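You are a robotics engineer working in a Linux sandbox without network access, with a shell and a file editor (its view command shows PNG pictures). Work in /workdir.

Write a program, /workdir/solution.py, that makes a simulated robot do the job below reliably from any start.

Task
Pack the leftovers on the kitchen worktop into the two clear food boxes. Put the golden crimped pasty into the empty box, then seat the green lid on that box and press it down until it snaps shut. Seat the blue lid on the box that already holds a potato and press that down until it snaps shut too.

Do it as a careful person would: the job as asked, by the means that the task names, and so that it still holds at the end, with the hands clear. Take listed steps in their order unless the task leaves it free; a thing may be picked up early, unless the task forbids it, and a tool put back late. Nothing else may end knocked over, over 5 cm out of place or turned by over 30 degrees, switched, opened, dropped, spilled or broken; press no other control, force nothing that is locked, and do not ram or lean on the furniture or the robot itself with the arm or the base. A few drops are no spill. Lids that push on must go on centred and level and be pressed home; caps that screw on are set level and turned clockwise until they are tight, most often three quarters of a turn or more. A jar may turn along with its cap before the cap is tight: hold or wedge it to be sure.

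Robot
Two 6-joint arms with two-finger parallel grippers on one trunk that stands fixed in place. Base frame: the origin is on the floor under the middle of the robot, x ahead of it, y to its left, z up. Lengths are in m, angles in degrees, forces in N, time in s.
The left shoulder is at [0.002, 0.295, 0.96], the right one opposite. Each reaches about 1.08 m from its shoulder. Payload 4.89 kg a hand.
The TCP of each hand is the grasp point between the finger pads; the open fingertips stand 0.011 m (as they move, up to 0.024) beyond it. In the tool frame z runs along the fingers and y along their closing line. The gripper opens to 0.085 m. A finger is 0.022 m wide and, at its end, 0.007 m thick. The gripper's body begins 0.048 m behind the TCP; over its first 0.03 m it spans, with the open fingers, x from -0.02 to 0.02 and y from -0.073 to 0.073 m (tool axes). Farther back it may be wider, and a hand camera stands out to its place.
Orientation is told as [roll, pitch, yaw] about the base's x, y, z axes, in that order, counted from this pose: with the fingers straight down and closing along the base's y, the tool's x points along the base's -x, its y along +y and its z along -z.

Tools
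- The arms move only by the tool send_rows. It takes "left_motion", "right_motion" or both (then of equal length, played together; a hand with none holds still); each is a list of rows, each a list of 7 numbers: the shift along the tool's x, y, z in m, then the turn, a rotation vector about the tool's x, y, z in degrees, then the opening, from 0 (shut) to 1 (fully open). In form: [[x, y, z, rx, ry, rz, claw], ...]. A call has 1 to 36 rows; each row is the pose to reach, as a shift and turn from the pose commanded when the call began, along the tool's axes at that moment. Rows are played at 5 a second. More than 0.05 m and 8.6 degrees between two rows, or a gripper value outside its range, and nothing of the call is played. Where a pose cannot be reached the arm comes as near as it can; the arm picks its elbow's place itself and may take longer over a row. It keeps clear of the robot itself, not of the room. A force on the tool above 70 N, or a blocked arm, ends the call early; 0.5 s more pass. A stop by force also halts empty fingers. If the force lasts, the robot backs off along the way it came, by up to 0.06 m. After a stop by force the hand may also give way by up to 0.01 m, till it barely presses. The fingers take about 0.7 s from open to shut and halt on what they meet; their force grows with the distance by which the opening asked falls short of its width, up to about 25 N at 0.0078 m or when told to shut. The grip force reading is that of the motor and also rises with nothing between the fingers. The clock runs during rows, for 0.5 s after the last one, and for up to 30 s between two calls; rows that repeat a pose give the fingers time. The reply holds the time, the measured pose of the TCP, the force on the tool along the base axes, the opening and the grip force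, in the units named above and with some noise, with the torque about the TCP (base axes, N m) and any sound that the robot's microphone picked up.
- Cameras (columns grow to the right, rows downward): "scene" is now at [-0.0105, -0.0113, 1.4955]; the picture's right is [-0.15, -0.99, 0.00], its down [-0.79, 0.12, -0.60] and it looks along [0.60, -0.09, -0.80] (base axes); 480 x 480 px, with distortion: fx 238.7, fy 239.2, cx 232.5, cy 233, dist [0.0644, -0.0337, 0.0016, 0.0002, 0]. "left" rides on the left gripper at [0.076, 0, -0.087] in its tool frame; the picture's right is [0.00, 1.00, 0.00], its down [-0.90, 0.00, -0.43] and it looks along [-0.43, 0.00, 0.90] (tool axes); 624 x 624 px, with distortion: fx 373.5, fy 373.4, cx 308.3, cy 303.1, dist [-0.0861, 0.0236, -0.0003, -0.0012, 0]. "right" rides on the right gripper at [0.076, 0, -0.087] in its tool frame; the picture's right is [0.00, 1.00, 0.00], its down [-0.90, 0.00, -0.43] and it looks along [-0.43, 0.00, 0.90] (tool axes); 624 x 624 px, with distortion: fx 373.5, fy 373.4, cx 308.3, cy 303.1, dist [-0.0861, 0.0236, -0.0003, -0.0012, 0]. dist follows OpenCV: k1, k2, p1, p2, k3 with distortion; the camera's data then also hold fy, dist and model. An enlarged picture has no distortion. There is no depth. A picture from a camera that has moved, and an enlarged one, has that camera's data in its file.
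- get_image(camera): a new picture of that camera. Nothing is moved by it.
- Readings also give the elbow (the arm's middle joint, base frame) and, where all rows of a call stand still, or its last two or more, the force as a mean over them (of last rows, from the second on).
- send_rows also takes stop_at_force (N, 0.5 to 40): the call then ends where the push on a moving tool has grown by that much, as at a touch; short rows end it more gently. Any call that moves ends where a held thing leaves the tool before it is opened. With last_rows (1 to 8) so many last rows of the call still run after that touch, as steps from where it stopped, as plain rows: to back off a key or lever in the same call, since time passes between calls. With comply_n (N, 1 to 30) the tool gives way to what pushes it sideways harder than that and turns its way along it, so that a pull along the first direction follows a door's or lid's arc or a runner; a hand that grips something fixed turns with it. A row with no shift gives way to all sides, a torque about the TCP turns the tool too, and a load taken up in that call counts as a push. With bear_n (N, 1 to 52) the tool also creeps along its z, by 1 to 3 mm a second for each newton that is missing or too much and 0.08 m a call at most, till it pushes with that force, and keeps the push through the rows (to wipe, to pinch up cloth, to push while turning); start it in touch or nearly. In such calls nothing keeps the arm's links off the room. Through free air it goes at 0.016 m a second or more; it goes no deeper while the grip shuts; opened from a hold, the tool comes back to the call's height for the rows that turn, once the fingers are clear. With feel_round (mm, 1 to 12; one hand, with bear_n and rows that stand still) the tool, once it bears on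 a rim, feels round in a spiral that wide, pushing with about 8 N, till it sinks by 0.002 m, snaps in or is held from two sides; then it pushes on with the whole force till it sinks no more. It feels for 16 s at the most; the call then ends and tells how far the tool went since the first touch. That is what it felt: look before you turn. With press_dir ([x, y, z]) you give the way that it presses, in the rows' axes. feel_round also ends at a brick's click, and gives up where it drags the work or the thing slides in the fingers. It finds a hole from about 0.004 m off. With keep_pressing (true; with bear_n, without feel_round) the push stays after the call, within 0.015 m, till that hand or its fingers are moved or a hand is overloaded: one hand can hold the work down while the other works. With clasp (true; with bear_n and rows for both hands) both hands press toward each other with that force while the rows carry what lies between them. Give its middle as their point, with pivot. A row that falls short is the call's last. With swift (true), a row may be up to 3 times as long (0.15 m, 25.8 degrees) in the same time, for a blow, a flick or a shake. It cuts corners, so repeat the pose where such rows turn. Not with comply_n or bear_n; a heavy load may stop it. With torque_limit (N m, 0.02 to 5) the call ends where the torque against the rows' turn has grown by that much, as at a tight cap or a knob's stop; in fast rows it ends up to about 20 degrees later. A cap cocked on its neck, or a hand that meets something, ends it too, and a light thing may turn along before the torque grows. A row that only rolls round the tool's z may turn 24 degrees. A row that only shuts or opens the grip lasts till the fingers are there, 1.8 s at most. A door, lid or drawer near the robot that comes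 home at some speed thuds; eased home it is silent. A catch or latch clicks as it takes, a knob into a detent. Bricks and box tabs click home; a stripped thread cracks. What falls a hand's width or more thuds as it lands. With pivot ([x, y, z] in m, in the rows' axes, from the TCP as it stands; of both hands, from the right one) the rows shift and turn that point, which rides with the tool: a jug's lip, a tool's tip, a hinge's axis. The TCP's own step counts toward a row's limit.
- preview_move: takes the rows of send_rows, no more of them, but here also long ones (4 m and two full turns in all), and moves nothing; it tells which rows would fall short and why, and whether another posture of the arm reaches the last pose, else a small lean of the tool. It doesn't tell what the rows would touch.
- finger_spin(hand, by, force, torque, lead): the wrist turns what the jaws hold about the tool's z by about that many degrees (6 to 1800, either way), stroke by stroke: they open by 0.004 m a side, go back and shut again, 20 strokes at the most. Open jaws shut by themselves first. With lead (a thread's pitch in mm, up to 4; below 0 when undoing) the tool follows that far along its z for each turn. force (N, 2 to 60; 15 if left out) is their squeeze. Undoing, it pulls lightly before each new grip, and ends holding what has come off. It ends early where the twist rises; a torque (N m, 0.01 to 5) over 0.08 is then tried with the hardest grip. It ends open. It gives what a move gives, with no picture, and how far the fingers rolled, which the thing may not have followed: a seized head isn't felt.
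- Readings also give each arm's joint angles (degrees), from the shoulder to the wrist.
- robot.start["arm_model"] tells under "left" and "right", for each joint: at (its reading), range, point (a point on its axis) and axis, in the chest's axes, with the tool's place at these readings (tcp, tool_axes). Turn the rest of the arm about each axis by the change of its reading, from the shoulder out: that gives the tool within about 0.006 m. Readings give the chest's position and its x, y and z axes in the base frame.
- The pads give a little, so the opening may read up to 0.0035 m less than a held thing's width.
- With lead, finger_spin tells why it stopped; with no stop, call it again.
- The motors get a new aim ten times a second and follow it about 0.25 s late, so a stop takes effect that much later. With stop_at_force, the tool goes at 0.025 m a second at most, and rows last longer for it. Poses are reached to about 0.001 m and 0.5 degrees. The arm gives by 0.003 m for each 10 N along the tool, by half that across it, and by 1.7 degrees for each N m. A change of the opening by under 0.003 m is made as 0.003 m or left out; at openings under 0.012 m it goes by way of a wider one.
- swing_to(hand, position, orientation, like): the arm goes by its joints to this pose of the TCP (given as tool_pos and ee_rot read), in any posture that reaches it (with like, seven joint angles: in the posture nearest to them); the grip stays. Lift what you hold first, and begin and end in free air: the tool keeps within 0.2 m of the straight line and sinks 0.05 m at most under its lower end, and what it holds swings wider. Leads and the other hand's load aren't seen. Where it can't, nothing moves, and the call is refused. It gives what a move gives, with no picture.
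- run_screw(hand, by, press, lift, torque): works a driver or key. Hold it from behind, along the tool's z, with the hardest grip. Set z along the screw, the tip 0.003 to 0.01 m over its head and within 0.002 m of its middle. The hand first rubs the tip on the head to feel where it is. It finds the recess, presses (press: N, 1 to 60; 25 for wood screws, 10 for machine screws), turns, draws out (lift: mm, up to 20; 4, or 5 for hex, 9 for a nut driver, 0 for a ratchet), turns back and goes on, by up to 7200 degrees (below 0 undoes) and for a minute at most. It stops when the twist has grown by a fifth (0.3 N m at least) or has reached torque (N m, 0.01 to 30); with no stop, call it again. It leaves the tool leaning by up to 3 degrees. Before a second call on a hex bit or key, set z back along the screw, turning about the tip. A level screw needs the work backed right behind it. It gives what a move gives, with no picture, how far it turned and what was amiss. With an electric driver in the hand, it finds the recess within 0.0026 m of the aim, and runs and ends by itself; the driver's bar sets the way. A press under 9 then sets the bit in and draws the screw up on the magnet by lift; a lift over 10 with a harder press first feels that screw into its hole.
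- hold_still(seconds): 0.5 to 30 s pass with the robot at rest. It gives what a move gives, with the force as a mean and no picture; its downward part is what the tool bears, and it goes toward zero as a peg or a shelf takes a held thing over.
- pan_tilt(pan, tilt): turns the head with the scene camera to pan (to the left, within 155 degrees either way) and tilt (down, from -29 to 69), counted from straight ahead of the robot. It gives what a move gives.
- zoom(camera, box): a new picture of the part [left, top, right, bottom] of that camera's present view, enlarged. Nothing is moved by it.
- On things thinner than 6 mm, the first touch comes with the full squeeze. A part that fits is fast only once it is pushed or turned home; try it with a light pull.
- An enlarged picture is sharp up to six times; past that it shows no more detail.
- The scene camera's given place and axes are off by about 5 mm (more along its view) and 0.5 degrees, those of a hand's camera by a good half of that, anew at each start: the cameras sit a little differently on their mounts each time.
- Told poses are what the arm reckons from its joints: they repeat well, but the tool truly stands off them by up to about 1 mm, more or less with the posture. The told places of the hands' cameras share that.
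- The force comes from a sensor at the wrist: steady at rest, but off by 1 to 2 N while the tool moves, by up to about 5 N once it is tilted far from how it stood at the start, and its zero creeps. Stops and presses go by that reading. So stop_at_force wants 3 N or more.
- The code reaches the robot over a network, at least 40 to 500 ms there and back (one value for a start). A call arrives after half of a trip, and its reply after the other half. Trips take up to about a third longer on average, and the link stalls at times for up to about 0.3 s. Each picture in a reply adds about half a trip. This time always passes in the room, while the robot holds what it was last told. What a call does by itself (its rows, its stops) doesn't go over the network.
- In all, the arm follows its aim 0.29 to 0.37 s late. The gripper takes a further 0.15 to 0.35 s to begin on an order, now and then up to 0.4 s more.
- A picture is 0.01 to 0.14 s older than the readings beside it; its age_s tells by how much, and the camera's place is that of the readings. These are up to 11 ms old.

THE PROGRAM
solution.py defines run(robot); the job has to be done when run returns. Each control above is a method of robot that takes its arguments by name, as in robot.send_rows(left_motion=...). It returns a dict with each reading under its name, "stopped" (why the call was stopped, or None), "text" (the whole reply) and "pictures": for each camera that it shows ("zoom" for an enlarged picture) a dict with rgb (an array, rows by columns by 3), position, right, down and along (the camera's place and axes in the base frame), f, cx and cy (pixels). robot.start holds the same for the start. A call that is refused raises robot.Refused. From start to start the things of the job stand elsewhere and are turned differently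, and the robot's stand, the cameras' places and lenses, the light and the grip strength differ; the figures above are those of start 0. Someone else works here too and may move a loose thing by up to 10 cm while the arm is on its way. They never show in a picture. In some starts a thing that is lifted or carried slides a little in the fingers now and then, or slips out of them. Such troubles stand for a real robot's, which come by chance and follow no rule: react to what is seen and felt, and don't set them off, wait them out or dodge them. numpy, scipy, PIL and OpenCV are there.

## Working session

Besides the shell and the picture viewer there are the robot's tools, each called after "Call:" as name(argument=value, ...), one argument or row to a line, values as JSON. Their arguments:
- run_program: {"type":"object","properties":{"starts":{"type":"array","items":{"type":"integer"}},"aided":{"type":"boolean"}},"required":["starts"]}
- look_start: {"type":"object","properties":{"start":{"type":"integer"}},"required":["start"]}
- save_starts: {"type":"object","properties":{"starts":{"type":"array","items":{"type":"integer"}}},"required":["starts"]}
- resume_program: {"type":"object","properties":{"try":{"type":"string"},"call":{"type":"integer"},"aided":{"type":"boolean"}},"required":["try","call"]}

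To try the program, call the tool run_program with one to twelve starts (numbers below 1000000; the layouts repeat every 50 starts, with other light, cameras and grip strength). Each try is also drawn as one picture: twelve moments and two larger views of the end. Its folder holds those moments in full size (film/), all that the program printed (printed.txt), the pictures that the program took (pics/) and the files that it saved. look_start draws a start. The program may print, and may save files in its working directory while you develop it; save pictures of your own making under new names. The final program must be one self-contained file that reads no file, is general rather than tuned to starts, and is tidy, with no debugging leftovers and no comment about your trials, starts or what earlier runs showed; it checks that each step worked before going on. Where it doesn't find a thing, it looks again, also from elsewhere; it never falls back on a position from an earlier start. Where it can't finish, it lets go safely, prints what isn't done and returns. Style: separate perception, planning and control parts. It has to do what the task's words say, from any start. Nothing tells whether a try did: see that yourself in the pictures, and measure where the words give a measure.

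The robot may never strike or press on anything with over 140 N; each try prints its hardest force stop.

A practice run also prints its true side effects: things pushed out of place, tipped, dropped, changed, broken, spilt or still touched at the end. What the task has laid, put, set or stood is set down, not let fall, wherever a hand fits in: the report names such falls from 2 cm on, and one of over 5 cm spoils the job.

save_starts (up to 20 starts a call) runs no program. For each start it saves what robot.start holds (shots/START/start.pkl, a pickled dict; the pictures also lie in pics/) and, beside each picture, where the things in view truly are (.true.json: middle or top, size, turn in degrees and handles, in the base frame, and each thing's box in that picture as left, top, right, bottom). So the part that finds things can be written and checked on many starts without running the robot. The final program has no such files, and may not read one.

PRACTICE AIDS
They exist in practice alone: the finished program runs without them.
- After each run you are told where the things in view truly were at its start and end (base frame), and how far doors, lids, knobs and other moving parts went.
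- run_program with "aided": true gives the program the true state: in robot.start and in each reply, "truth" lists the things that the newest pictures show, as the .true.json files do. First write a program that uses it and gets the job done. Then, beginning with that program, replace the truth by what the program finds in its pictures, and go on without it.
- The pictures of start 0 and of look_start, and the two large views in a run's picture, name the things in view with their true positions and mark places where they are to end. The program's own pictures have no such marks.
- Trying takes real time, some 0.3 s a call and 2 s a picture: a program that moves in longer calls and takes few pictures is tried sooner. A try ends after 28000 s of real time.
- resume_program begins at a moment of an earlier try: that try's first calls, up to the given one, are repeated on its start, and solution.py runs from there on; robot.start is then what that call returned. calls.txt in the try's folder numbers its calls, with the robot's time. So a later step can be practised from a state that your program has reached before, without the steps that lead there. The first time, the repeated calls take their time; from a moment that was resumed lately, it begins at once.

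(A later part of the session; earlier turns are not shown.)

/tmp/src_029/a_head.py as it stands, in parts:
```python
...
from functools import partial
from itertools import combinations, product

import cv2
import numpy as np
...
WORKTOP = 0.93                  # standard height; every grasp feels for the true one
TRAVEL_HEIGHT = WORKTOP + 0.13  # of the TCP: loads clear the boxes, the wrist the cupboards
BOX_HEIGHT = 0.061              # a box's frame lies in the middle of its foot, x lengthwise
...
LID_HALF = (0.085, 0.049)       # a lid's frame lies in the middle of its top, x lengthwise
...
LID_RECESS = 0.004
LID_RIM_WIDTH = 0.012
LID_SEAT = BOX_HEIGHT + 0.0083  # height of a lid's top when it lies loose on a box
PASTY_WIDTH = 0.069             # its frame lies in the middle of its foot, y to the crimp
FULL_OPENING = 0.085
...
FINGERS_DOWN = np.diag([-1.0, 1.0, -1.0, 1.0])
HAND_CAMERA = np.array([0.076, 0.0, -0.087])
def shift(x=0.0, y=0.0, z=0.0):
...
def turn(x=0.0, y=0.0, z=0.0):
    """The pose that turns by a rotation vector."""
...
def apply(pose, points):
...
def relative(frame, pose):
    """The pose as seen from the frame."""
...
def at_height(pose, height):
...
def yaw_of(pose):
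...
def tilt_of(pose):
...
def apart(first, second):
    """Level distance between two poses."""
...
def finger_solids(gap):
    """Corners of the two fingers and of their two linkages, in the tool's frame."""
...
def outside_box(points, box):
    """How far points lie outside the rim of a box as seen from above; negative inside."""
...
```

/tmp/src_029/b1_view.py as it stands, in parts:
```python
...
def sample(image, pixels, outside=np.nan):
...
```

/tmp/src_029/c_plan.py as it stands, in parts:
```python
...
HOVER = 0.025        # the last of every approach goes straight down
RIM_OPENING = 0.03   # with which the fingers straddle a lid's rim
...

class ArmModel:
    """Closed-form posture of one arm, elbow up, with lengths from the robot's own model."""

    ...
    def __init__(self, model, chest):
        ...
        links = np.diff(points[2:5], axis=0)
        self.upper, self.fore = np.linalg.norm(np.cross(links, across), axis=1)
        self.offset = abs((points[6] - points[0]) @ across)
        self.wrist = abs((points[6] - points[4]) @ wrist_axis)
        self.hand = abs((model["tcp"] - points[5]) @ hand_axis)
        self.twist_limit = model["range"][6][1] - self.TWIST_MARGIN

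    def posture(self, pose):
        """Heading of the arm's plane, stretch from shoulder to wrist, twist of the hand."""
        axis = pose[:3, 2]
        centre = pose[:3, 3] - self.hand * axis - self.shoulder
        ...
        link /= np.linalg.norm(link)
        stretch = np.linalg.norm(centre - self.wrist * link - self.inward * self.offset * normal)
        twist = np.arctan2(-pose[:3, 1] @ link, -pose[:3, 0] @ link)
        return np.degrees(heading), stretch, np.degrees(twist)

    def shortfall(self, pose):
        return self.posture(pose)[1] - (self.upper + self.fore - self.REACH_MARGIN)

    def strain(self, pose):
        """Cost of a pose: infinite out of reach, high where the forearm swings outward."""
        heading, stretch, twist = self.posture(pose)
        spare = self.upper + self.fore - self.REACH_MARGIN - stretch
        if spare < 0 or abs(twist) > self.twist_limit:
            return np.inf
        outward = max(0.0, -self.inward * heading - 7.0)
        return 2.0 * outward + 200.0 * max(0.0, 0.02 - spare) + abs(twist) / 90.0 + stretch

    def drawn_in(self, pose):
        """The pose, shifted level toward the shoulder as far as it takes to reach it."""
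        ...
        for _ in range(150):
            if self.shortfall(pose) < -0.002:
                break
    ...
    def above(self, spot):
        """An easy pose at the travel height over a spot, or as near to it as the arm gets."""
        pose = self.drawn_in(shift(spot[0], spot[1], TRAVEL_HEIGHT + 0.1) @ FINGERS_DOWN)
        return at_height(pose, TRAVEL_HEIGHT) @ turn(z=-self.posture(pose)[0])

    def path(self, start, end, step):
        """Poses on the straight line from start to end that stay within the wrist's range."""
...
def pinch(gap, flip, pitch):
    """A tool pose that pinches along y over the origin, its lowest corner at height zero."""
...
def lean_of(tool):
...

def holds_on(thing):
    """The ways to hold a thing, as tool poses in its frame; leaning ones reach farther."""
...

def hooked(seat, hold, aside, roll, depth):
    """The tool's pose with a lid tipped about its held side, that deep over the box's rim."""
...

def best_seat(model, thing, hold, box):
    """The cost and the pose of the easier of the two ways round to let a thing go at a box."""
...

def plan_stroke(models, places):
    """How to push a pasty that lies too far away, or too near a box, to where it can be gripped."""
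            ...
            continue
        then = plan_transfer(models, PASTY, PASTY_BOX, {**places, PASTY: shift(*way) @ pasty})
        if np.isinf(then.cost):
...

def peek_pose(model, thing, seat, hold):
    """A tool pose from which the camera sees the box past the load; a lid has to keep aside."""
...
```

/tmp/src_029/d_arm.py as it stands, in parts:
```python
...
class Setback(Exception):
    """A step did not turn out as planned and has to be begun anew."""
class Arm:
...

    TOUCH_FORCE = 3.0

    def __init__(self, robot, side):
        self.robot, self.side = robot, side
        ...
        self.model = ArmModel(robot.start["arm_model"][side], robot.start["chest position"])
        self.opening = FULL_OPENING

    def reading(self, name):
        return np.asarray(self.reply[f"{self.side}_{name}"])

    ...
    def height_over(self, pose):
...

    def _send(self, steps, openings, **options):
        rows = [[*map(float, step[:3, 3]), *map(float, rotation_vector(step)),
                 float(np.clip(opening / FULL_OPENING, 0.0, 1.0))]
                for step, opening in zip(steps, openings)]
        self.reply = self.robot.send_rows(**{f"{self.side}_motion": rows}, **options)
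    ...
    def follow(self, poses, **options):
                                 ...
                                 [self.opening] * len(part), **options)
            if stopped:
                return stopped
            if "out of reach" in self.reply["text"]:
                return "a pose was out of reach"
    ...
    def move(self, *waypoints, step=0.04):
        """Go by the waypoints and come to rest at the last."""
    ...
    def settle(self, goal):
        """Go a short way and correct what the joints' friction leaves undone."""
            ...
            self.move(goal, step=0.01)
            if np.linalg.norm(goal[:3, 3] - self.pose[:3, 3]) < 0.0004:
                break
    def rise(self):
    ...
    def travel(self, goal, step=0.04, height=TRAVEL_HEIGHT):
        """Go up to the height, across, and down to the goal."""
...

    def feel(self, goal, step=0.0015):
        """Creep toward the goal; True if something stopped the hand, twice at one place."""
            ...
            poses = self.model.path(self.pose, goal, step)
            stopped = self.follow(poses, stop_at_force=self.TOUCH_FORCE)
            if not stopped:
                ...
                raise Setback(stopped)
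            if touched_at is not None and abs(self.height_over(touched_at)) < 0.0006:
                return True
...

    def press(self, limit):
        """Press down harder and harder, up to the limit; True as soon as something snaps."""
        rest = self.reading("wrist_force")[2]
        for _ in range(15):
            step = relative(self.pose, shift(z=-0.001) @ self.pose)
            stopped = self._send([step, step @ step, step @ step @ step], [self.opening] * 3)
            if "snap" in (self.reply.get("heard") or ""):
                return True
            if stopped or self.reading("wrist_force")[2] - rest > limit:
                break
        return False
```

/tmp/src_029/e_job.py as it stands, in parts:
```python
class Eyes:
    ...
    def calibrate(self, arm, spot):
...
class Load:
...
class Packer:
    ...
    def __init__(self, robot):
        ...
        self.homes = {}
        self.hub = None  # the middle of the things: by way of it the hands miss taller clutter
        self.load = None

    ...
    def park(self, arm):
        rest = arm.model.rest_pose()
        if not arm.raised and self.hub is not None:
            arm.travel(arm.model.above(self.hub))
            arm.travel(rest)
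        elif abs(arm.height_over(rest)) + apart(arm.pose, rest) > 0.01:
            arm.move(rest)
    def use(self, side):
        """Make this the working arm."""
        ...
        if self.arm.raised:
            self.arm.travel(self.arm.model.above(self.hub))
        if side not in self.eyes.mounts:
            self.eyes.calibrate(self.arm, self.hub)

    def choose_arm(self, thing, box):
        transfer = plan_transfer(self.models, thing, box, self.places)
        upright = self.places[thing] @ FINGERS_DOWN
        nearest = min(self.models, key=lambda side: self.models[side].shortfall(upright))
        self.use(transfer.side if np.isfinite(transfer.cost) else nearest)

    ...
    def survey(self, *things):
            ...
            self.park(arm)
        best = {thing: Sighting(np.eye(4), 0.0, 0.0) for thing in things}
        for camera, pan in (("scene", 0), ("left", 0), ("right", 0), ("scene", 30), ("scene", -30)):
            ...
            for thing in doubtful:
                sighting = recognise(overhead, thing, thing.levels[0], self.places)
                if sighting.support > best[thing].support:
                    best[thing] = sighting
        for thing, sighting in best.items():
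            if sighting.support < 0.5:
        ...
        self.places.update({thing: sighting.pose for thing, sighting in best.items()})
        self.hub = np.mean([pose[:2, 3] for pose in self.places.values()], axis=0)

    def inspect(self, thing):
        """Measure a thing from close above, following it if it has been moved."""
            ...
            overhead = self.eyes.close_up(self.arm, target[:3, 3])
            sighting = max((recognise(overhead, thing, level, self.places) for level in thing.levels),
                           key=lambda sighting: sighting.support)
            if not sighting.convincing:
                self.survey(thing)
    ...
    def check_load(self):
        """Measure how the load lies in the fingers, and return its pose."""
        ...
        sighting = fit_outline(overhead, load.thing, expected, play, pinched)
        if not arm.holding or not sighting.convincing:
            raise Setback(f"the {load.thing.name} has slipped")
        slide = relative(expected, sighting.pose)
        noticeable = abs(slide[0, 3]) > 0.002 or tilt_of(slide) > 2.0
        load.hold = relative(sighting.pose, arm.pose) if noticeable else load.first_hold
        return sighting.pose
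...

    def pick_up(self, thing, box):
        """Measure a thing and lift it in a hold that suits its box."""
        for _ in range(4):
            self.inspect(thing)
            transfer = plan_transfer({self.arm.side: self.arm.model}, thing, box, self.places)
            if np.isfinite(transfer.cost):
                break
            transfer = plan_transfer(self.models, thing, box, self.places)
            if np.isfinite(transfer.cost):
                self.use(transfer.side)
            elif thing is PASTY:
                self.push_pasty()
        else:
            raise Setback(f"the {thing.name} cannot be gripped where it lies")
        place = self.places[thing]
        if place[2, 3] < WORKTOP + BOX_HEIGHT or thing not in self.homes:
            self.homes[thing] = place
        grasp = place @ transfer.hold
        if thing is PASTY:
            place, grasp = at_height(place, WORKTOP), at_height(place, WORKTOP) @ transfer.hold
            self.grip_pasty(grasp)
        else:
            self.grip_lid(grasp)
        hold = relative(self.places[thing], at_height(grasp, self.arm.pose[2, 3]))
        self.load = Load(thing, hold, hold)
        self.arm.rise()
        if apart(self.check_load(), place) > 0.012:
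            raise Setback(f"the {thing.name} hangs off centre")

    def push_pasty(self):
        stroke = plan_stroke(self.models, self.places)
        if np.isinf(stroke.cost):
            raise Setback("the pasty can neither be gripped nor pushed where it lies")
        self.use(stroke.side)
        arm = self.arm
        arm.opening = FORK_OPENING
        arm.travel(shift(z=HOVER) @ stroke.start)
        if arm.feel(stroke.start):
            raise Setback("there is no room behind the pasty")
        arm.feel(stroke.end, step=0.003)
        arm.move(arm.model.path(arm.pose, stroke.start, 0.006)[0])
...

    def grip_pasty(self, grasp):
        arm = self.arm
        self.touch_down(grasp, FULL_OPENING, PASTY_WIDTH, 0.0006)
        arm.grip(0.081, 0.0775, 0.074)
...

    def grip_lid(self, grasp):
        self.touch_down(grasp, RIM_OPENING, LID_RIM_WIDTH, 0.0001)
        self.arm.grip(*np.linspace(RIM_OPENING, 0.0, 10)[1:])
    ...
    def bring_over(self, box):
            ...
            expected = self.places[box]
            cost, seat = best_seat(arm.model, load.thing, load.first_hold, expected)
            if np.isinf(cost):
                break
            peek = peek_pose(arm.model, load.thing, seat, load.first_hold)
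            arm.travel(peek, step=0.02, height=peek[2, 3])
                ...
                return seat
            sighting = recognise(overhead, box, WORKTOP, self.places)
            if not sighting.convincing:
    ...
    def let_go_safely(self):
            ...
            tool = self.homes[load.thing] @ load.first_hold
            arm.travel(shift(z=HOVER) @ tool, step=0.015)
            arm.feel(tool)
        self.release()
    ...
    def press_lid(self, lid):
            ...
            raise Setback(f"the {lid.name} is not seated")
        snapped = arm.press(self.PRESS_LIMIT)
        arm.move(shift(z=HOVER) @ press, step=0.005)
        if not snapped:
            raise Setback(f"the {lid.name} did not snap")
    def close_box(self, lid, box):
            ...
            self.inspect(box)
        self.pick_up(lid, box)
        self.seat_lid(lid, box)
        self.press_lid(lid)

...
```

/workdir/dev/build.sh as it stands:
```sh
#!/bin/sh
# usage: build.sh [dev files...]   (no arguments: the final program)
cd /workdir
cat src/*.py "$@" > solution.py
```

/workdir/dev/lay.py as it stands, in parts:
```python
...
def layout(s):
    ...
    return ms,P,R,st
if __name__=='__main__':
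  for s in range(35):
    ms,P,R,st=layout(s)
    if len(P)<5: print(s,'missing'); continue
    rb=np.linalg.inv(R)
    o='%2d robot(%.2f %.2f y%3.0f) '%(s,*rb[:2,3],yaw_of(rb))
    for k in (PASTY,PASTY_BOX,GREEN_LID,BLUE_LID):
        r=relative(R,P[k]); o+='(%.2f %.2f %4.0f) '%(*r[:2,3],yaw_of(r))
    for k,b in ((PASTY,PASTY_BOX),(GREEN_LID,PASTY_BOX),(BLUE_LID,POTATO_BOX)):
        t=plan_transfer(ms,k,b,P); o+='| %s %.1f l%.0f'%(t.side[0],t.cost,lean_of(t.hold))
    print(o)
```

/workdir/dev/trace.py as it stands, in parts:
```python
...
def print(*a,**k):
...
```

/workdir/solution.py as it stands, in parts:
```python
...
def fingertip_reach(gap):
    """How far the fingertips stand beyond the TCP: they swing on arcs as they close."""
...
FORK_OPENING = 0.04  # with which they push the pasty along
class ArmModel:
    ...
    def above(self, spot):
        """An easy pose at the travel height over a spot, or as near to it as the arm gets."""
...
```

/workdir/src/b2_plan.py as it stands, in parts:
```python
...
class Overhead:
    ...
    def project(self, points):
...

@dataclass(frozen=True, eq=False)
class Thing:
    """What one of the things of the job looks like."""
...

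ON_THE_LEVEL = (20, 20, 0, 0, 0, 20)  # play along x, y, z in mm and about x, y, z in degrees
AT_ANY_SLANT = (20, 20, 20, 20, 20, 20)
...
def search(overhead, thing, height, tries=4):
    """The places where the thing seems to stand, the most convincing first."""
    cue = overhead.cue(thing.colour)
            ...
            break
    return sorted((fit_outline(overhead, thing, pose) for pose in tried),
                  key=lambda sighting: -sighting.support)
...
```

```bash
cd /workdir && python3 - <<'EOF'
p='src/b2_plan.py'; s=open(p).read()
i=s.index('    return sorted((fit_outline(overhead, thing, pose) for pose in tried),')
s=s[:i]+'''    return [fit_outline(overhead, thing, pose) for pose in tried]


def best_of(sightings):
    return max(sightings, key=lambda sighting: sighting.support, default=NOTHING)


def fit_slanted(overhead, thing, level_pose):
    """The best sighting of a thing that may lean on another, starting from a level guess."""
    sight, sightings = level_pose[:3, 3] - overhead.eye, []
    for roll in (-35, 0, 35):
        pose = level_pose @ turn(x=roll)
        sunk = max(0.0, WORKTOP - apply(pose, thing.solid)[:, 2].min())
        rough = fit_outline(overhead, thing, shift(*sight * sunk / sight[2]) @ pose, AT_ANY_SLANT)
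        sightings.append(fit_outline(overhead, thing, rough.pose, AT_ANY_SLANT))
    return best_of(sightings)


def holds_food(overhead, box):
    spots = apply(box, rounded_ring(0.015, 0.008, 0.008, 0.04))
    return np.nan_to_num(sample(overhead.cue("golden"), overhead.project(spots)[None])).mean() > 0.6


def which_box(overhead, pose, places):
    """The boxes are told apart by their last places or, at first, by their contents."""
    if all(box in places for box in BOXES):
        return min(BOXES, key=lambda box: apart(places[box], pose))
    return POTATO_BOX if holds_food(overhead, pose) else PASTY_BOX


def recognise(overhead, thing, levels, places):
    """The best sighting of a thing."""
    best = best_of(sighting for level in levels for sighting in search(overhead, thing, level)
                   if thing not in BOXES or which_box(overhead, sighting.pose, places) is thing)
    if thing in LIDS and best.agreement < 0.9:
        slanted = fit_slanted(overhead, thing, best.pose)
        if slanted.support > best.support + 0.1:
            return slanted
    return best


'''
s=s.replace('''    """The places where the thing seems to stand, the most convincing first."""''','''    """The few places where the thing seems most likely to stand."""''')
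s=s.replace('''ON_THE_LEVEL = (20''','''NOTHING = Sighting(np.eye(4), 0.0, 0.0)

ON_THE_LEVEL = (20''')
open(p,'w').write(s)

p='src/c_plan.py'; s=open(p).read()
s=s.replace('''        self.twist_limit = model["range"][6][1] - self.TWIST_MARGIN

    def posture(self, pose):
        """Heading of the arm's plane, stretch from shoulder to wrist, twist of the hand."""
        axis''','''        self.twist_limit = model["range"][6][1] - self.TWIST_MARGIN
        self.bumps = []  # postures in which the arm has met something

    def posture(self, pose):
        axis''')
s=s.replace('''        stretch = np.linalg.norm(centre - self.wrist * link - self.inward * self.offset * normal)
        twist = np.arctan2(-pose[:3, 1] @ link, -pose[:3, 0] @ link)
        return np.degrees(heading), stretch, np.degrees(twist)

    def shortfall(self, pose):
        return self.posture(pose)[1] - (self.upper + self.fore - self.REACH_MARGIN)

    def strain(self, pose):
        """Cost of a pose: infinite out of reach, high where the forearm swings outward."""
        heading, stretch, twist = self.posture(pose)
        spare = self.upper + self.fore - self.REACH_MARGIN - stretch
        if spare < 0 or abs(twist) > self.twist_limit:
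            return np.inf
        outward = max(0.0, -self.inward * heading - 7.0)
        return 2.0 * outward + 200.0 * max(0.0, 0.02 - spare) + abs(twist) / 90.0 + stretch
''','''        wrist = centre - self.wrist * link - self.inward * self.offset * normal
        twist = np.arctan2(-pose[:3, 1] @ link, -pose[:3, 0] @ link)
        return Posture(np.degrees(heading), self.reach - np.linalg.norm(wrist),
                       self.shoulder[2] + wrist[2], np.degrees(twist))

    def strain(self, pose):
        """Cost of a pose: infinite out of reach, high where the forearm lies low or swings out."""
        heading, spare, height, twist = self.posture(pose)
        blocked = any(abs(heading - bump.heading) < 3.0 and height < bump.height + 0.015
                      for bump in self.bumps)
        if blocked or spare < 0 or abs(twist) > self.twist_limit:
            return np.inf
        outward = max(0.0, -self.inward * heading - 7.0)
        cramped = max(0.0, 0.02 - spare) + max(0.0, WORKTOP + 0.21 - height)
        return 2.0 * outward + 200.0 * cramped + abs(twist) / 90.0 + self.reach - spare
''')
s=s.replace('''        self.upper, self.fore = np.linalg.norm(np.cross(links, across), axis=1)
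''','''        self.reach = np.linalg.norm(np.cross(links, across), axis=1).sum() - self.REACH_MARGIN
''')
s=s.replace("if self.shortfall(pose) < -0.002:","if self.posture(pose).spare > 0.002:")
s=s.replace("self.posture(pose)[0]","self.posture(pose).heading")
s=s.replace('''class ArmModel:''','''class Posture(NamedTuple):
    heading: float  # of the upright plane in which the arm lies
    spare: float    # reach that is left over
    height: float   # of the wrist
    twist: float    # of the hand


class ArmModel:''')
i=s.index('def holds_on'); j=s.index('def hooked')
s=s[:i]+'''def grasps_on(thing, place):
    """Tool poses that grip a thing (leaning ones reach farther), each with the hold that results:
    the tool's pose in the thing's frame once the fingers have squared it up."""
    for flip, pitch in product((0, 180), range(-30, 31, 6)):
        if thing is PASTY:
            grasp = at_height(place, WORKTOP) @ pinch(PASTY_WIDTH, flip, pitch)
            yield grasp, relative(place, grasp)
            continue
        fingers = pinch(LID_RIM_WIDTH, flip, pitch)
        for side, roll in product((1, -1), (0, 7, 14)):
            rim = shift(0.0, side * (LID_HALF[1] - LID_RIM_WIDTH / 2), -LID_RECESS)
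            yield place @ rim @ turn(x=-side * roll) @ fingers, rim @ fingers


def access_cost(model, tool, gap, boxes=()):
    """Cost of coming down on a pose: infinite if it is out of reach or a box is in the way."""
    corners = apply(tool, np.concatenate(finger_solids(gap)))
    low = corners[corners[:, 2] < WORKTOP + BOX_HEIGHT + 0.002]
    if any((outside_box(low, box) < 0.002).any() for box in boxes):
        return np.inf
    if corners[:, 2].min() < WORKTOP or apply(tool, HAND_CAMERA)[2] < WORKTOP + BOX_HEIGHT + 0.025:
        return np.inf
    return max(model.strain(tool), model.strain(shift(z=HOVER) @ tool)) + 0.25 * lean_of(tool)


def hub_of(places):
    """The middle of the things: by way of it the hands miss the taller clutter around them."""
    return shift(*np.mean([pose[:3, 3] for pose in places.values()], axis=0))


'''+s[j:]
i=s.index('def best_seat'); j=s.index('@dataclass\nclass Stroke')
s=s[:i]+'''def peek_pose(thing, seat, hold):
    """A tool pose from which the camera sees the box past the load; a lid has to keep aside."""
    if thing is PASTY:
        return shift(z=HOVER) @ seat @ hold
    return at_height(seat @ shift(y=-0.065 * np.sign(hold[1, 3])) @ hold, TRAVEL_HEIGHT)


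def best_seat(model, thing, hold, box, places):
    """The cost and the pose of the easier of the two ways round to let a thing go at a box."""
    options = []
    for half_turn in (0, 180):
        seat = places[box] @ shift(z=BOX_HEIGHT if thing is PASTY else LID_SEAT) @ turn(z=half_turn)
        cost = abs(yaw_of(relative(places[thing], seat))) / 90.0
        tools = [seat @ hold]
        if thing in LIDS:
            tools = [hooked(seat, hold, 0.008, 9.0, 0.003), hooked(seat, hold, -0.005, 0.0, 0.003)]
            cost += 30.0 * apart(peek_pose(thing, seat, hold), hub_of(places))
        options.append((cost + max(access_cost(model, tool, 0.0) for tool in tools), seat))
    return min(options, key=lambda option: option[0])


@dataclass
class Transfer:
    cost: float
    side: str
    grasp: np.ndarray
    hold: np.ndarray


def plan_transfer(models, thing, box, places, working):
    """The arm and the grasp with which a thing goes best to its box; the working arm is preferred."""
    boxes = [places[other] for other in BOXES]
    gap = FULL_OPENING if thing is PASTY else RIM_OPENING
    options = []
    for (side, model), (grasp, hold) in product(models.items(), grasps_on(thing, places[thing])):
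        cost = access_cost(model, grasp, gap, boxes) + 0.1 * lean_of(hold) + 1.5 * (side != working)
        if np.isfinite(cost):
            cost += best_seat(model, thing, hold, box, places)[0]
            cost += 0.3 * tilt_of(relative(places[thing] @ hold, grasp))
        options.append(Transfer(cost, side, grasp, hold))
    return min(options, key=lambda option: option.cost)


'''+s[j:]
s=s.replace("def plan_stroke(models, places):","def plan_stroke(models, places, working):")
s=s.replace("then = plan_transfer(models, PASTY, PASTY_BOX, {**places, PASTY: shift(*way) @ pasty})","pushed = {**places, PASTY: shift(*way) @ pasty}\n        then = plan_transfer(models, PASTY, PASTY_BOX, pushed, working)")
i=s.index('def peek_pose(model'); s=s[:i]
s=s.replace("pose = self.drawn_in(shift(spot[0], spot[1], TRAVEL_HEIGHT + 0.1) @ FINGERS_DOWN)","pose = self.drawn_in(at_height(spot, TRAVEL_HEIGHT + 0.1) @ FINGERS_DOWN)")
open(p,'w').write(s)
p='src/a_head.py'; s=open(p).read()
s=s.replace("from itertools import combinations, product\n","from itertools import combinations, product\nfrom typing import NamedTuple\n")
open(p,'w').write(s)
p='dev/lay.py'; s=open(p).read()
s=s[:s.index("if __name__")]+'''if __name__=='__main__':
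  import time
  for s in range(35):
    ms,P,R,st=layout(s); o='%2d '%s; w='right'; t0=time.time()
    for k,b in ((PASTY,PASTY_BOX),(GREEN_LID,PASTY_BOX),(BLUE_LID,POTATO_BOX)):
        t=plan_transfer(ms,k,b,P,w); w=t.side; c,seat=best_seat(ms[w],k,t.hold,b,P)
        pk=relative(R,peek_pose(k,seat,t.hold)@np.linalg.inv(t.hold))
        o+='| %s %4.1f l%2.0f/%2.0f turn%4.0f z%.2f pk(%5.2f %5.2f)'%(t.side[0],t.cost,lean_of(t.hold),lean_of(t.grasp),yaw_of(relative(P[k],seat)),ms[w].posture(t.grasp).height,*pk[:2,3])
        if k is PASTY and np.isinf(t.cost):
            k=plan_stroke(ms,P,w); print('   stroke',k.side,k.cost,lean_of(k.start),ms[k.side].posture(k.start),k.end[:2,3]-k.start[:2,3])
    print(o,'%.1fs'%(time.time()-t0))
'''
open(p,'w').write(s)
EOF
python3 dev/lay.py
```

```text
 0 | r  2.9 l 0/ 0 turn  66 z1.19 pk( 0.11 -0.18)| r  8.5 l 0/ 0 turn   0 z1.22 pk( 0.04 -0.18)| r  6.9 l 0/ 0 turn   0 z1.22 pk( 0.06  0.00) 0.4s
 1 | l 11.4 l 6/ 6 turn -18 z1.19 pk( 0.19 -0.19)| l  9.6 l 0/ 0 turn -24 z1.22 pk( 0.24 -0.21)| l  8.6 l 0/ 0 turn   0 z1.22 pk( 0.06  0.00) 0.4s
 2 | l  5.0 l 0/ 0 turn -16 z1.19 pk( 0.15 -0.09)| l  7.0 l 0/ 0 turn -26 z1.22 pk( 0.09 -0.06)| l  7.6 l 0/ 0 turn  -0 z1.22 pk( 0.07  0.00) 0.4s
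 3 | l 14.3 l12/12 turn -75 z1.18 pk( 0.16 -0.30)| l 11.2 l 0/ 0 turn  59 z1.22 pk( 0.13 -0.36)| l 11.8 l 6/ 6 turn   0 z1.22 pk( 0.06  0.00) 0.4s
 4 | r 13.2 l12/12 turn -35 z1.17 pk( 0.24 -0.08)| r  9.1 l 0/ 0 turn  75 z1.22 pk( 0.25 -0.01)| r  8.5 l 0/ 0 turn  -0 z1.22 pk( 0.06  0.00) 0.4s
 5 | l  7.3 l 0/ 0 turn  31 z1.19 pk( 0.17 -0.33)| l 12.3 l 0/ 0 turn  74 z1.22 pk( 0.15 -0.39)| l  9.4 l 0/ 0 turn   0 z1.22 pk( 0.07 -0.00) 0.3s
 6 | r  3.7 l 0/ 0 turn  29 z1.19 pk( 0.27 -0.21)| r 12.6 l 0/ 0 turn   6 z1.22 pk( 0.34 -0.20)| l  9.4 l 0/ 0 turn   0 z1.22 pk( 0.06  0.00) 0.4s
 7 | r  2.8 l 0/ 0 turn  40 z1.19 pk( 0.23 -0.18)| r 10.3 l 0/ 0 turn -84 z1.22 pk( 0.22 -0.11)| r  7.1 l 0/ 0 turn   0 z1.22 pk( 0.07  0.00) 0.4s
 8 | r  3.1 l 0/ 0 turn -73 z1.19 pk( 0.24 -0.23)| r  9.4 l 0/ 0 turn -91 z1.22 pk( 0.24 -0.16)| r  9.5 l 0/ 0 turn  -0 z1.22 pk( 0.06  0.00) 0.4s
 9 | r  3.8 l 0/ 0 turn -47 z1.19 pk( 0.07 -0.18)| r  7.4 l 0/ 0 turn   0 z1.22 pk( 0.13 -0.18)| r  7.8 l 0/ 0 turn   0 z1.22 pk( 0.06  0.00) 0.4s
10 | r  3.4 l 0/ 0 turn -90 z1.19 pk( 0.24 -0.27)| r 12.8 l 0/ 0 turn  21 z1.22 pk( 0.30 -0.25)| r  8.1 l 0/ 0 turn  -0 z1.22 pk( 0.06  0.00) 0.4s
11 | r  3.3 l 0/ 0 turn  59 z1.19 pk( 0.22 -0.28)| r 11.5 l 0/ 0 turn -93 z1.22 pk( 0.22 -0.21)| r  8.0 l 0/ 0 turn  -0 z1.22 pk( 0.07 -0.00) 0.4s
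12 | r  3.5 l 0/ 0 turn -37 z1.19 pk( 0.23 -0.30)| r 12.4 l 0/ 0 turn  62 z1.22 pk( 0.26 -0.24)| r  8.2 l 0/ 0 turn  -0 z1.22 pk( 0.06  0.00) 0.3s
   stroke right 40.4365711813993 40.00000000000001 Posture(heading=np.float64(-2.3967741509083127), spare=np.float64(0.01565033491417278), height=np.float64(1.086438997741812), twist=np.float64(-154.0762581452266)) [-0.09 -0.05]
13 | l  inf l30/30 turn -30 z1.15 pk( 0.07 -0.18)| r 11.1 l 6/ 6 turn  -0 z1.21 pk( 0.13 -0.18)| l 37.2 l30/33 turn  -0 z1.13 pk( 0.07  0.00) 1.2s
14 | l  5.7 l 0/ 0 turn-118 z1.19 pk( 0.19 -0.31)| l 12.4 l 0/ 0 turn  13 z1.22 pk( 0.25 -0.29)| l  7.8 l 0/ 0 turn  -0 z1.22 pk( 0.06  0.00) 0.4s
15 | r 16.9 l18/18 turn  73 z1.16 pk( 0.27 -0.25)| r 11.8 l 0/ 0 turn  65 z1.22 pk( 0.30 -0.19)| r  8.5 l 0/ 0 turn  -0 z1.22 pk( 0.06  0.00) 0.4s
16 | r  2.4 l 0/ 0 turn -22 z1.19 pk( 0.14 -0.32)| r 11.3 l 0/ 0 turn  60 z1.22 pk( 0.18 -0.26)| r  8.4 l 0/ 0 turn   0 z1.22 pk( 0.07  0.00) 0.4s
17 | r  3.5 l 0/ 0 turn -27 z1.19 pk( 0.15 -0.32)| r 11.7 l 0/ 0 turn  10 z1.22 pk( 0.09 -0.33)| r  8.4 l 0/ 0 turn   0 z1.22 pk( 0.06  0.00) 0.4s
18 | r  3.3 l 0/ 0 turn   9 z1.19 pk( 0.27 -0.30)| r 12.8 l 0/ 0 turn  31 z1.22 pk( 0.32 -0.27)| r  8.9 l 0/ 0 turn  -0 z1.22 pk( 0.06  0.00) 0.4s
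   stroke left 6.012962911468634 0.0 Posture(heading=np.float64(-20.345275564315507), spare=np.float64(0.1726181282860162), height=np.float64(1.199215749261219), twist=np.float64(-54.65472443568452)) [ 0.02 -0.07]
19 | l  inf l30/30 turn   9 z1.18 pk( 0.07 -0.18)| l  7.4 l 0/ 0 turn   0 z1.22 pk( 0.14 -0.18)| l  8.0 l 0/ 0 turn   0 z1.22 pk( 0.07  0.00) 1.9s
20 | r  2.9 l 0/ 0 turn  61 z1.19 pk( 0.07 -0.18)| r  7.4 l 0/ 0 turn   0 z1.22 pk( 0.13 -0.18)| l  9.8 l 0/ 0 turn   0 z1.22 pk( 0.07  0.00) 0.4s
21 | l 14.0 l12/12 turn  43 z1.18 pk( 0.19  0.02)| l  7.7 l 0/ 0 turn  53 z1.22 pk( 0.15 -0.03)| l  8.2 l 0/ 0 turn   0 z1.22 pk( 0.07 -0.00) 0.4s
22 | r  2.5 l 0/ 0 turn -13 z1.19 pk( 0.18 -0.27)| r 11.0 l 0/ 0 turn -23 z1.22 pk( 0.12 -0.25)| r  7.4 l 0/ 0 turn  -0 z1.22 pk( 0.07  0.00) 0.4s
23 | r  3.6 l 0/ 0 turn  88 z1.19 pk( 0.18 -0.27)| r 11.0 l 0/ 0 turn -14 z1.22 pk( 0.11 -0.25)| r  7.4 l 0/ 0 turn  -0 z1.22 pk( 0.06  0.00) 0.4s
24 | r  3.3 l 0/ 0 turn  30 z1.19 pk( 0.26 -0.19)| r 11.9 l 0/ 0 turn  62 z1.22 pk( 0.29 -0.13)| r  7.1 l 0/ 0 turn  -0 z1.22 pk( 0.06  0.00) 0.4s
25 | r  3.4 l 0/ 0 turn -32 z1.19 pk( 0.03 -0.16)| r  7.3 l 0/ 0 turn  76 z1.22 pk( 0.05 -0.10)| r  7.7 l 0/ 0 turn   0 z1.22 pk( 0.06  0.00) 0.4s
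26 | r  2.6 l 0/ 0 turn -37 z1.19 pk( 0.17 -0.10)| r  7.8 l 0/ 0 turn  53 z1.22 pk( 0.13 -0.15)| r  8.3 l 0/ 0 turn   0 z1.22 pk( 0.06  0.00) 0.4s
27 | l  4.7 l 0/ 0 turn  66 z1.19 pk( 0.18 -0.27)| l 12.0 l 0/ 0 turn  88 z1.22 pk( 0.18 -0.33)| l 13.9 l12/12 turn  -0 z1.22 pk( 0.06  0.00) 0.4s
28 | l  4.7 l 0/ 0 turn -42 z1.19 pk( 0.15 -0.25)| r 11.8 l 0/ 0 turn -72 z1.22 pk( 0.13 -0.19)| r  7.2 l 0/ 0 turn  -0 z1.22 pk( 0.06  0.00) 0.4s
29 | l  5.3 l 0/ 0 turn-109 z1.19 pk( 0.19 -0.18)| l  9.1 l 0/ 0 turn   7 z1.22 pk( 0.25 -0.17)| l  8.1 l 0/ 0 turn   0 z1.22 pk( 0.07  0.00) 0.4s
   stroke left 16.996576740492088 25.000000000000004 Posture(heading=np.float64(-5.807019477097608), spare=np.float64(0.014428636259334215), height=np.float64(1.139832622214104), twist=np.float64(157.8449567576276)) [-0.09  0.05]
30 | l  inf l30/30 turn 103 z1.19 pk( 0.18 -0.29)| l 11.6 l 0/ 0 turn  66 z1.22 pk( 0.15 -0.35)| l 10.4 l 0/ 0 turn   0 z1.22 pk( 0.07  0.00) 1.7s
31 | r  2.0 l 0/ 0 turn  23 z1.19 pk( 0.11 -0.18)| r  6.3 l 0/ 0 turn -85 z1.22 pk( 0.10 -0.12)| r  8.7 l 0/ 0 turn   0 z1.22 pk( 0.06  0.00) 0.4s
32 | r  2.8 l 0/ 0 turn -62 z1.19 pk( 0.02 -0.18)| r  6.9 l 0/ 0 turn -89 z1.22 pk( 0.01 -0.12)| r  8.5 l 0/ 0 turn   0 z1.22 pk( 0.07  0.00) 0.4s
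33 | l  4.4 l 0/ 0 turn  60 z1.19 pk( 0.05 -0.16)| l  7.9 l 0/ 0 turn  81 z1.22 pk( 0.06 -0.10)| r  8.7 l 0/ 0 turn   0 z1.22 pk( 0.06  0.00) 0.4s
34 | r  3.6 l 0/ 0 turn 105 z1.19 pk( 0.17  0.01)| r  9.1 l 0/ 0 turn   4 z1.22 pk( 0.23  0.02)| r  6.9 l 0/ 0 turn   0 z1.22 pk( 0.06  0.00) 0.4s
```

```bash
cd /workdir && python3 - <<'EOF'
p='src/c_plan.py'; s=open(p).read()
s=s.replace("cost += 30.0 * apart(peek_pose(thing, seat, hold), hub_of(places))","cost += 40.0 * apart(seat @ shift(y=-hold[1, 3]), hub_of(places))")
open(p,'w').write(s)
EOF
cat > /tmp/a.py <<'EOF'
import sys; sys.path.insert(0,'/workdir/dev')
from lay import *
ms,P,R,st=layout(30)
m=ms['left']
for g,h in grasps_on(PASTY,P[PASTY]):
    if m.posture(g).spare>-0.005: print(lean_of(g),np.round(m.posture(g),3),m.strain(g),m.strain(shift(z=HOVER)@g),access_cost(m,g,FULL_OPENING),best_seat(m,PASTY,h,PASTY_BOX,P)[0],apply(g,np.concatenate(finger_solids(FULL_OPENING)))[:,2].min(),apply(g,HAND_CAMERA))
EOF
python3 /tmp/a.py
```

```text
24.00000000000002 [ -12.81   -0.      1.16 -114.06] inf inf inf inf 0.9350182896063135 [0.97 0.2  1.06]
30.000000000000004 [ -14.2     0.01    1.14 -113.69] 4.86685251887757 6.059241531494638 13.559241531494639 inf 0.9347572523581144 [0.96 0.19 1.06]
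24.00000000000002 [-12.81  -0.     1.16  65.94] inf inf inf 7.6392126438620975 0.9350182896063135 [0.89 0.09 1.  ]
30.000000000000004 [-14.2    0.01   1.14  66.31] 4.340426945071526 5.532815957688594 inf 9.113578184295273 0.9347572523581144 [0.89 0.08 0.99]
```

```bash
cd /workdir && python3 - <<'EOF'
p='src/d_arm.py'; s=open(p).read()
s=s.replace('''        self.opening = FULL_OPENING

    def reading''','''        self.opening = FULL_OPENING
        self.snapped = False  # whether a snap has been heard since this was last cleared

    def reading''')
s=s.replace('''**options)
        return self.reply["stopped"]
''','''**options)
        self.snapped |= "snap" in (self.reply.get("heard") or "")
        return self.reply["stopped"]
''')
s=s.replace('''            if stopped:
                return stopped
            if "out of reach"''','''            if "leant on" in self.reply["text"]:
                self.model.bumps.append(self.model.posture(self.pose))
                return "the arm brushed against something"
            if stopped:
                return stopped
            if "out of reach"''')
s=s.replace("def feel(self, goal, step=0.0015):","def feel(self, goal, step=0.0015, force=3.0):")
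s=s.replace("stop_at_force=self.TOUCH_FORCE","stop_at_force=force")
s=s.replace('''    TOUCH_FORCE = 3.0

''','')
s=s.replace("if touched_at is not None and abs(self.height_over(touched_at)) < 0.0006:","if touched_at is not None and self.distance_to(touched_at) < 0.0007:")
s=s.replace("if np.linalg.norm(goal[:3, 3] - self.pose[:3, 3]) < 0.0004:","if self.distance_to(goal) < 0.0004:")
s=s.replace('''    def _send(''','''    def distance_to(self, pose):
        return np.linalg.norm(self.pose[:3, 3] - pose[:3, 3])

    def _send(''')
i=s.index('    def press(')
s=s[:i]+'''    def press(self, limit):
        """Press down harder and harder till something snaps, up to the limit."""
        rest = self.reading("wrist_force")[2]
        for _ in range(15):
            step = relative(self.pose, shift(z=-0.001) @ self.pose)
            stopped = self._send([step, step @ step, step @ step @ step], [self.opening] * 3)
            if self.snapped or stopped or self.reading("wrist_force")[2] - rest > limit:
                break


'''
open(p,'w').write(s)

p='src/e_job.py'; s=open(p).read()
s=s.replace('''        self.hub = None  # the middle of the things: by way of it the hands miss taller clutter
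''','')
s=s.replace('''        if not arm.raised and self.hub is not None:
            arm.travel(arm.model.above(self.hub))
            arm.travel(rest)
        elif abs(arm.height_over(rest)) + apart(arm.pose, rest) > 0.01:''','''        if self.places and not arm.raised:
            arm.travel(arm.model.above(hub_of(self.places)))
            arm.travel(rest)
        elif arm.distance_to(rest) > 0.01:''')
s=s.replace("self.arm.model.above(self.hub)","self.arm.model.above(hub_of(self.places))").replace("self.eyes.calibrate(self.arm, self.hub)","self.eyes.calibrate(self.arm, hub_of(self.places))")
s=s.replace('''    def choose_arm(self, thing, box):
        transfer = plan_transfer(self.models, thing, box, self.places)
        upright = self.places[thing] @ FINGERS_DOWN
        nearest = min(self.models, key=lambda side: self.models[side].shortfall(upright))
''','''    def transfer(self, thing, box):
        return plan_transfer(self.models, thing, box, self.places, self.arm.side)

    def choose_arm(self, thing, box):
        transfer = self.transfer(thing, box)
        upright = shift(*self.places[thing][:3, 3]) @ FINGERS_DOWN
        nearest = max(self.models, key=lambda side: self.models[side].posture(upright).spare)
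''')
s=s.replace("best = {thing: Sighting(np.eye(4), 0.0, 0.0) for thing in things}","best = dict.fromkeys(things, NOTHING)")
s=s.replace('''                sighting = recognise(overhead, thing, thing.levels[0], self.places)
                if sighting.support > best[thing].support:
                    best[thing] = sighting
''','''                sighting = recognise(overhead, thing, thing.levels[:1], self.places)
                best[thing] = best_of([best[thing], sighting])
''')
s=s.replace('''        self.hub = np.mean([pose[:2, 3] for pose in self.places.values()], axis=0)
''','')
s=s.replace('''            sighting = max((recognise(overhead, thing, level, self.places) for level in thing.levels),
                           key=lambda sighting: sighting.support)
''','''            sighting = recognise(overhead, thing, thing.levels, self.places)
''')
s=s.replace('''        if not arm.holding or not sighting.convincing:
            raise Setback(f"the {load.thing.name} has slipped")
        slide = relative(expected, sighting.pose)
        noticeable = abs(slide[0, 3]) > 0.002 or tilt_of(slide) > 2.0
''','''        if not arm.holding or sighting.agreement < 0.45:
            raise Setback(f"the {load.thing.name} has slipped")
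        slide, doubt = relative(expected, sighting.pose), 0.002 + 2 * load.thing.ragged
        noticeable = abs(slide[0, 3]) > doubt or tilt_of(slide) > 1000 * doubt
''')
i=s.index('    def pick_up('); j=s.index('    def grip_pasty(')
s=s[:i]+'''    def pick_up(self, thing, box):
        """Measure a thing and lift it in a hold that suits its box."""
        for _ in range(4):
            self.inspect(thing)
            transfer = self.transfer(thing, box)
            if np.isinf(transfer.cost):
                if thing is PASTY:
                    self.push_pasty()
            elif transfer.side == self.arm.side:
                break
            else:
                self.use(transfer.side)
        else:
            raise Setback(f"the {thing.name} cannot be gripped where it lies")
        arm, place = self.arm, self.places[thing]
        leaning = tilt_of(place) > 4.0
        if thing not in self.homes or not leaning and place[2, 3] < WORKTOP + BOX_HEIGHT:
            self.homes[thing] = place
        if thing is PASTY:
            self.grip_pasty(transfer.grasp)
        else:
            self.grip_lid(transfer.grasp, transfer.grasp @ np.linalg.inv(transfer.hold))
        hold = shift(z=arm.height_over(transfer.grasp)) @ transfer.hold
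        self.load = Load(thing, hold, hold)
        arm.rise()
        if leaning:
            level = turn(z=yaw_of(place)) @ hold
            over = shift(*arm.pose[:3, 3] - level[:3, 3]) @ level
            arm.travel(arm.model.drawn_in(at_height(over, TRAVEL_HEIGHT)), step=0.01)
        if apart(self.check_load(), arm.pose @ np.linalg.inv(hold)) > 0.012:
            raise Setback(f"the {thing.name} hangs off centre")

    def push_pasty(self):
        stroke = plan_stroke(self.models, self.places, self.arm.side)
        if np.isinf(stroke.cost):
            raise Setback("the pasty can neither be gripped nor pushed where it lies")
        self.use(stroke.side)
        arm = self.arm
        arm.opening = FORK_OPENING
        arm.travel(shift(z=HOVER) @ stroke.start)
        if arm.feel(stroke.start):
            raise Setback("there is no room behind the pasty")
        arm.feel(stroke.end, step=0.003, force=6.0)
        arm.move(arm.model.path(arm.pose, stroke.start, 0.006)[0])
        arm.rise()
        self.places[PASTY] = shift(*arm.pose[:2, 3] - stroke.start[:2, 3]) @ self.places[PASTY]

    def touch_down(self, grasp, ground, opening, width):
        """Feel for the ground under a grasp, and stand so that the closing fingers just clear it.
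        Slanted ground would give way, so it is not followed far."""
        arm, up = self.arm, ground[:3, 2]
        contact = grasp @ shift(z=fingertip_reach(width) - fingertip_reach(opening))
        depth = 0.0015 if tilt_of(ground) > 4.0 else 0.008
        arm.opening = opening
        arm.travel(arm.model.drawn_in(shift(*(HOVER + 0.015) * up) @ contact))
        if not arm.feel(shift(*HOVER * up) @ contact):
            arm.feel(shift(*-depth * up) @ contact)
        error = (arm.pose[:3, 3] - contact[:3, 3]) @ up
        if not -0.005 < error < 0.002:
            raise Setback("the fingers did not come down where they should")
        arm.settle(shift(*(error + 0.0005) * up) @ grasp)

'''+s[j:]
s=s.replace("self.touch_down(grasp, FULL_OPENING, PASTY_WIDTH, 0.0006)","self.touch_down(grasp, shift(z=WORKTOP), FULL_OPENING, PASTY_WIDTH)")
s=s.replace('''    def grip_lid(self, grasp):
        self.touch_down(grasp, RIM_OPENING, LID_RIM_WIDTH, 0.0001)''','''    def grip_lid(self, grasp, lid):
        self.touch_down(grasp, lid, RIM_OPENING, LID_RIM_WIDTH)''')
s=s.replace("cost, seat = best_seat(arm.model, load.thing, load.first_hold, expected)","cost, seat = best_seat(arm.model, load.thing, load.first_hold, box, self.places)")
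s=s.replace("peek = peek_pose(arm.model, load.thing, seat, load.first_hold)","peek = arm.model.drawn_in(peek_pose(load.thing, seat, load.first_hold))")
s=s.replace("sighting = recognise(overhead, box, WORKTOP, self.places)","sighting = recognise(overhead, box, box.levels, self.places)")
s=s.replace('''            arm.travel(shift(z=HOVER) @ tool, step=0.015)
            arm.feel(tool)''','''            if apart(arm.pose, tool) > 0.005:
                arm.travel(shift(z=HOVER) @ tool, step=0.02)
            arm.feel(tool)''')
s=s.replace('''        snapped = arm.press(self.PRESS_LIMIT)
        arm.move(shift(z=HOVER) @ press, step=0.005)
        if not snapped:''','''        arm.press(self.PRESS_LIMIT)
        arm.move(shift(z=HOVER) @ press, step=0.005)
        if not arm.snapped:''')
s=s.replace('''        self.pick_up(lid, box)
        self.seat_lid''','''        self.pick_up(lid, box)
        self.arm.snapped = False
        self.seat_lid''')
open(p,'w').write(s)
EOF
dev/build.sh dev/rec.py dev/trace.py && python3 -c "import ast;ast.parse(open('/workdir/solution.py').read())"; grep -h leant runs/031_start13/printed.txt | head -3; sed -n 1,12p runs/029_start0/calls.txt | cut -c1-200
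```

```text
1 2.0 s send_rows
2 4.0 s send_rows
3 5.4 s pan_tilt
4 5.7 s zoom
5 6.1 s zoom
6 6.5 s zoom
7 15.6 s send_rows
8 19.4 s send_rows
9 19.6 s get_image
10 23.6 s send_rows
11 23.8 s get_image
12 25.9 s send_rows
```

```bash
cd /workdir && grep -rh "leant" runs/*/printed.txt runs/*/trace.txt | head -4 | cut -c1-300
```

```text
r t 18.0 pos [ 0.5785 -0.1966  1.1353] rot [ 0.5 15.7 -0.2] F [-0.4 -0.1 -0.9] M [ 0.03 -0.02  0.02] gap 0.0851 g 0.0 stop stopped in row 7 (right hand): the arm was blocked (hand on something outside); the commanded pose is now the measured one {"right joints allow a turn about the tool's z of": [1
r t 19.8 pos [ 0.5975 -0.1671  1.1272] rot [ 0.7 14.2 -0.1] F [-1.   0.4 -0.1] M [-0.04 -0.12  0.02] gap 0.0851 g 0.0 stop stopped in row 3 (right hand): the arm was blocked; the commanded pose is now the measured one {"right joints allow a turn about the tool's z of": [160.0, -180.0], 'the right wr
r t 22.6 pos [0.5013 0.0522 1.0988] rot [-0.4 -0.1 -0.3] F [-0.4 -1.   0.4] M [ 0.15 -0.05  0.01] gap 0.0851 g 0.0 stop None {"right joints allow a turn about the tool's z of": [140.0, -210.0], 'the right wrist leant on something, up to 14 N': '', 'hardest press of base, trunk or arm so far': '357 N
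r t 24.5 pos [0.7363 0.0545 0.9506] rot [ 0.1  0.1 19.9] F [-0.2 -0.7  0.7] M [ 0.09 -0.01  0.  ] gap 0.0805 g 0.0 stop  {'the left forearm leant on something, up to 20 N': ''}
```

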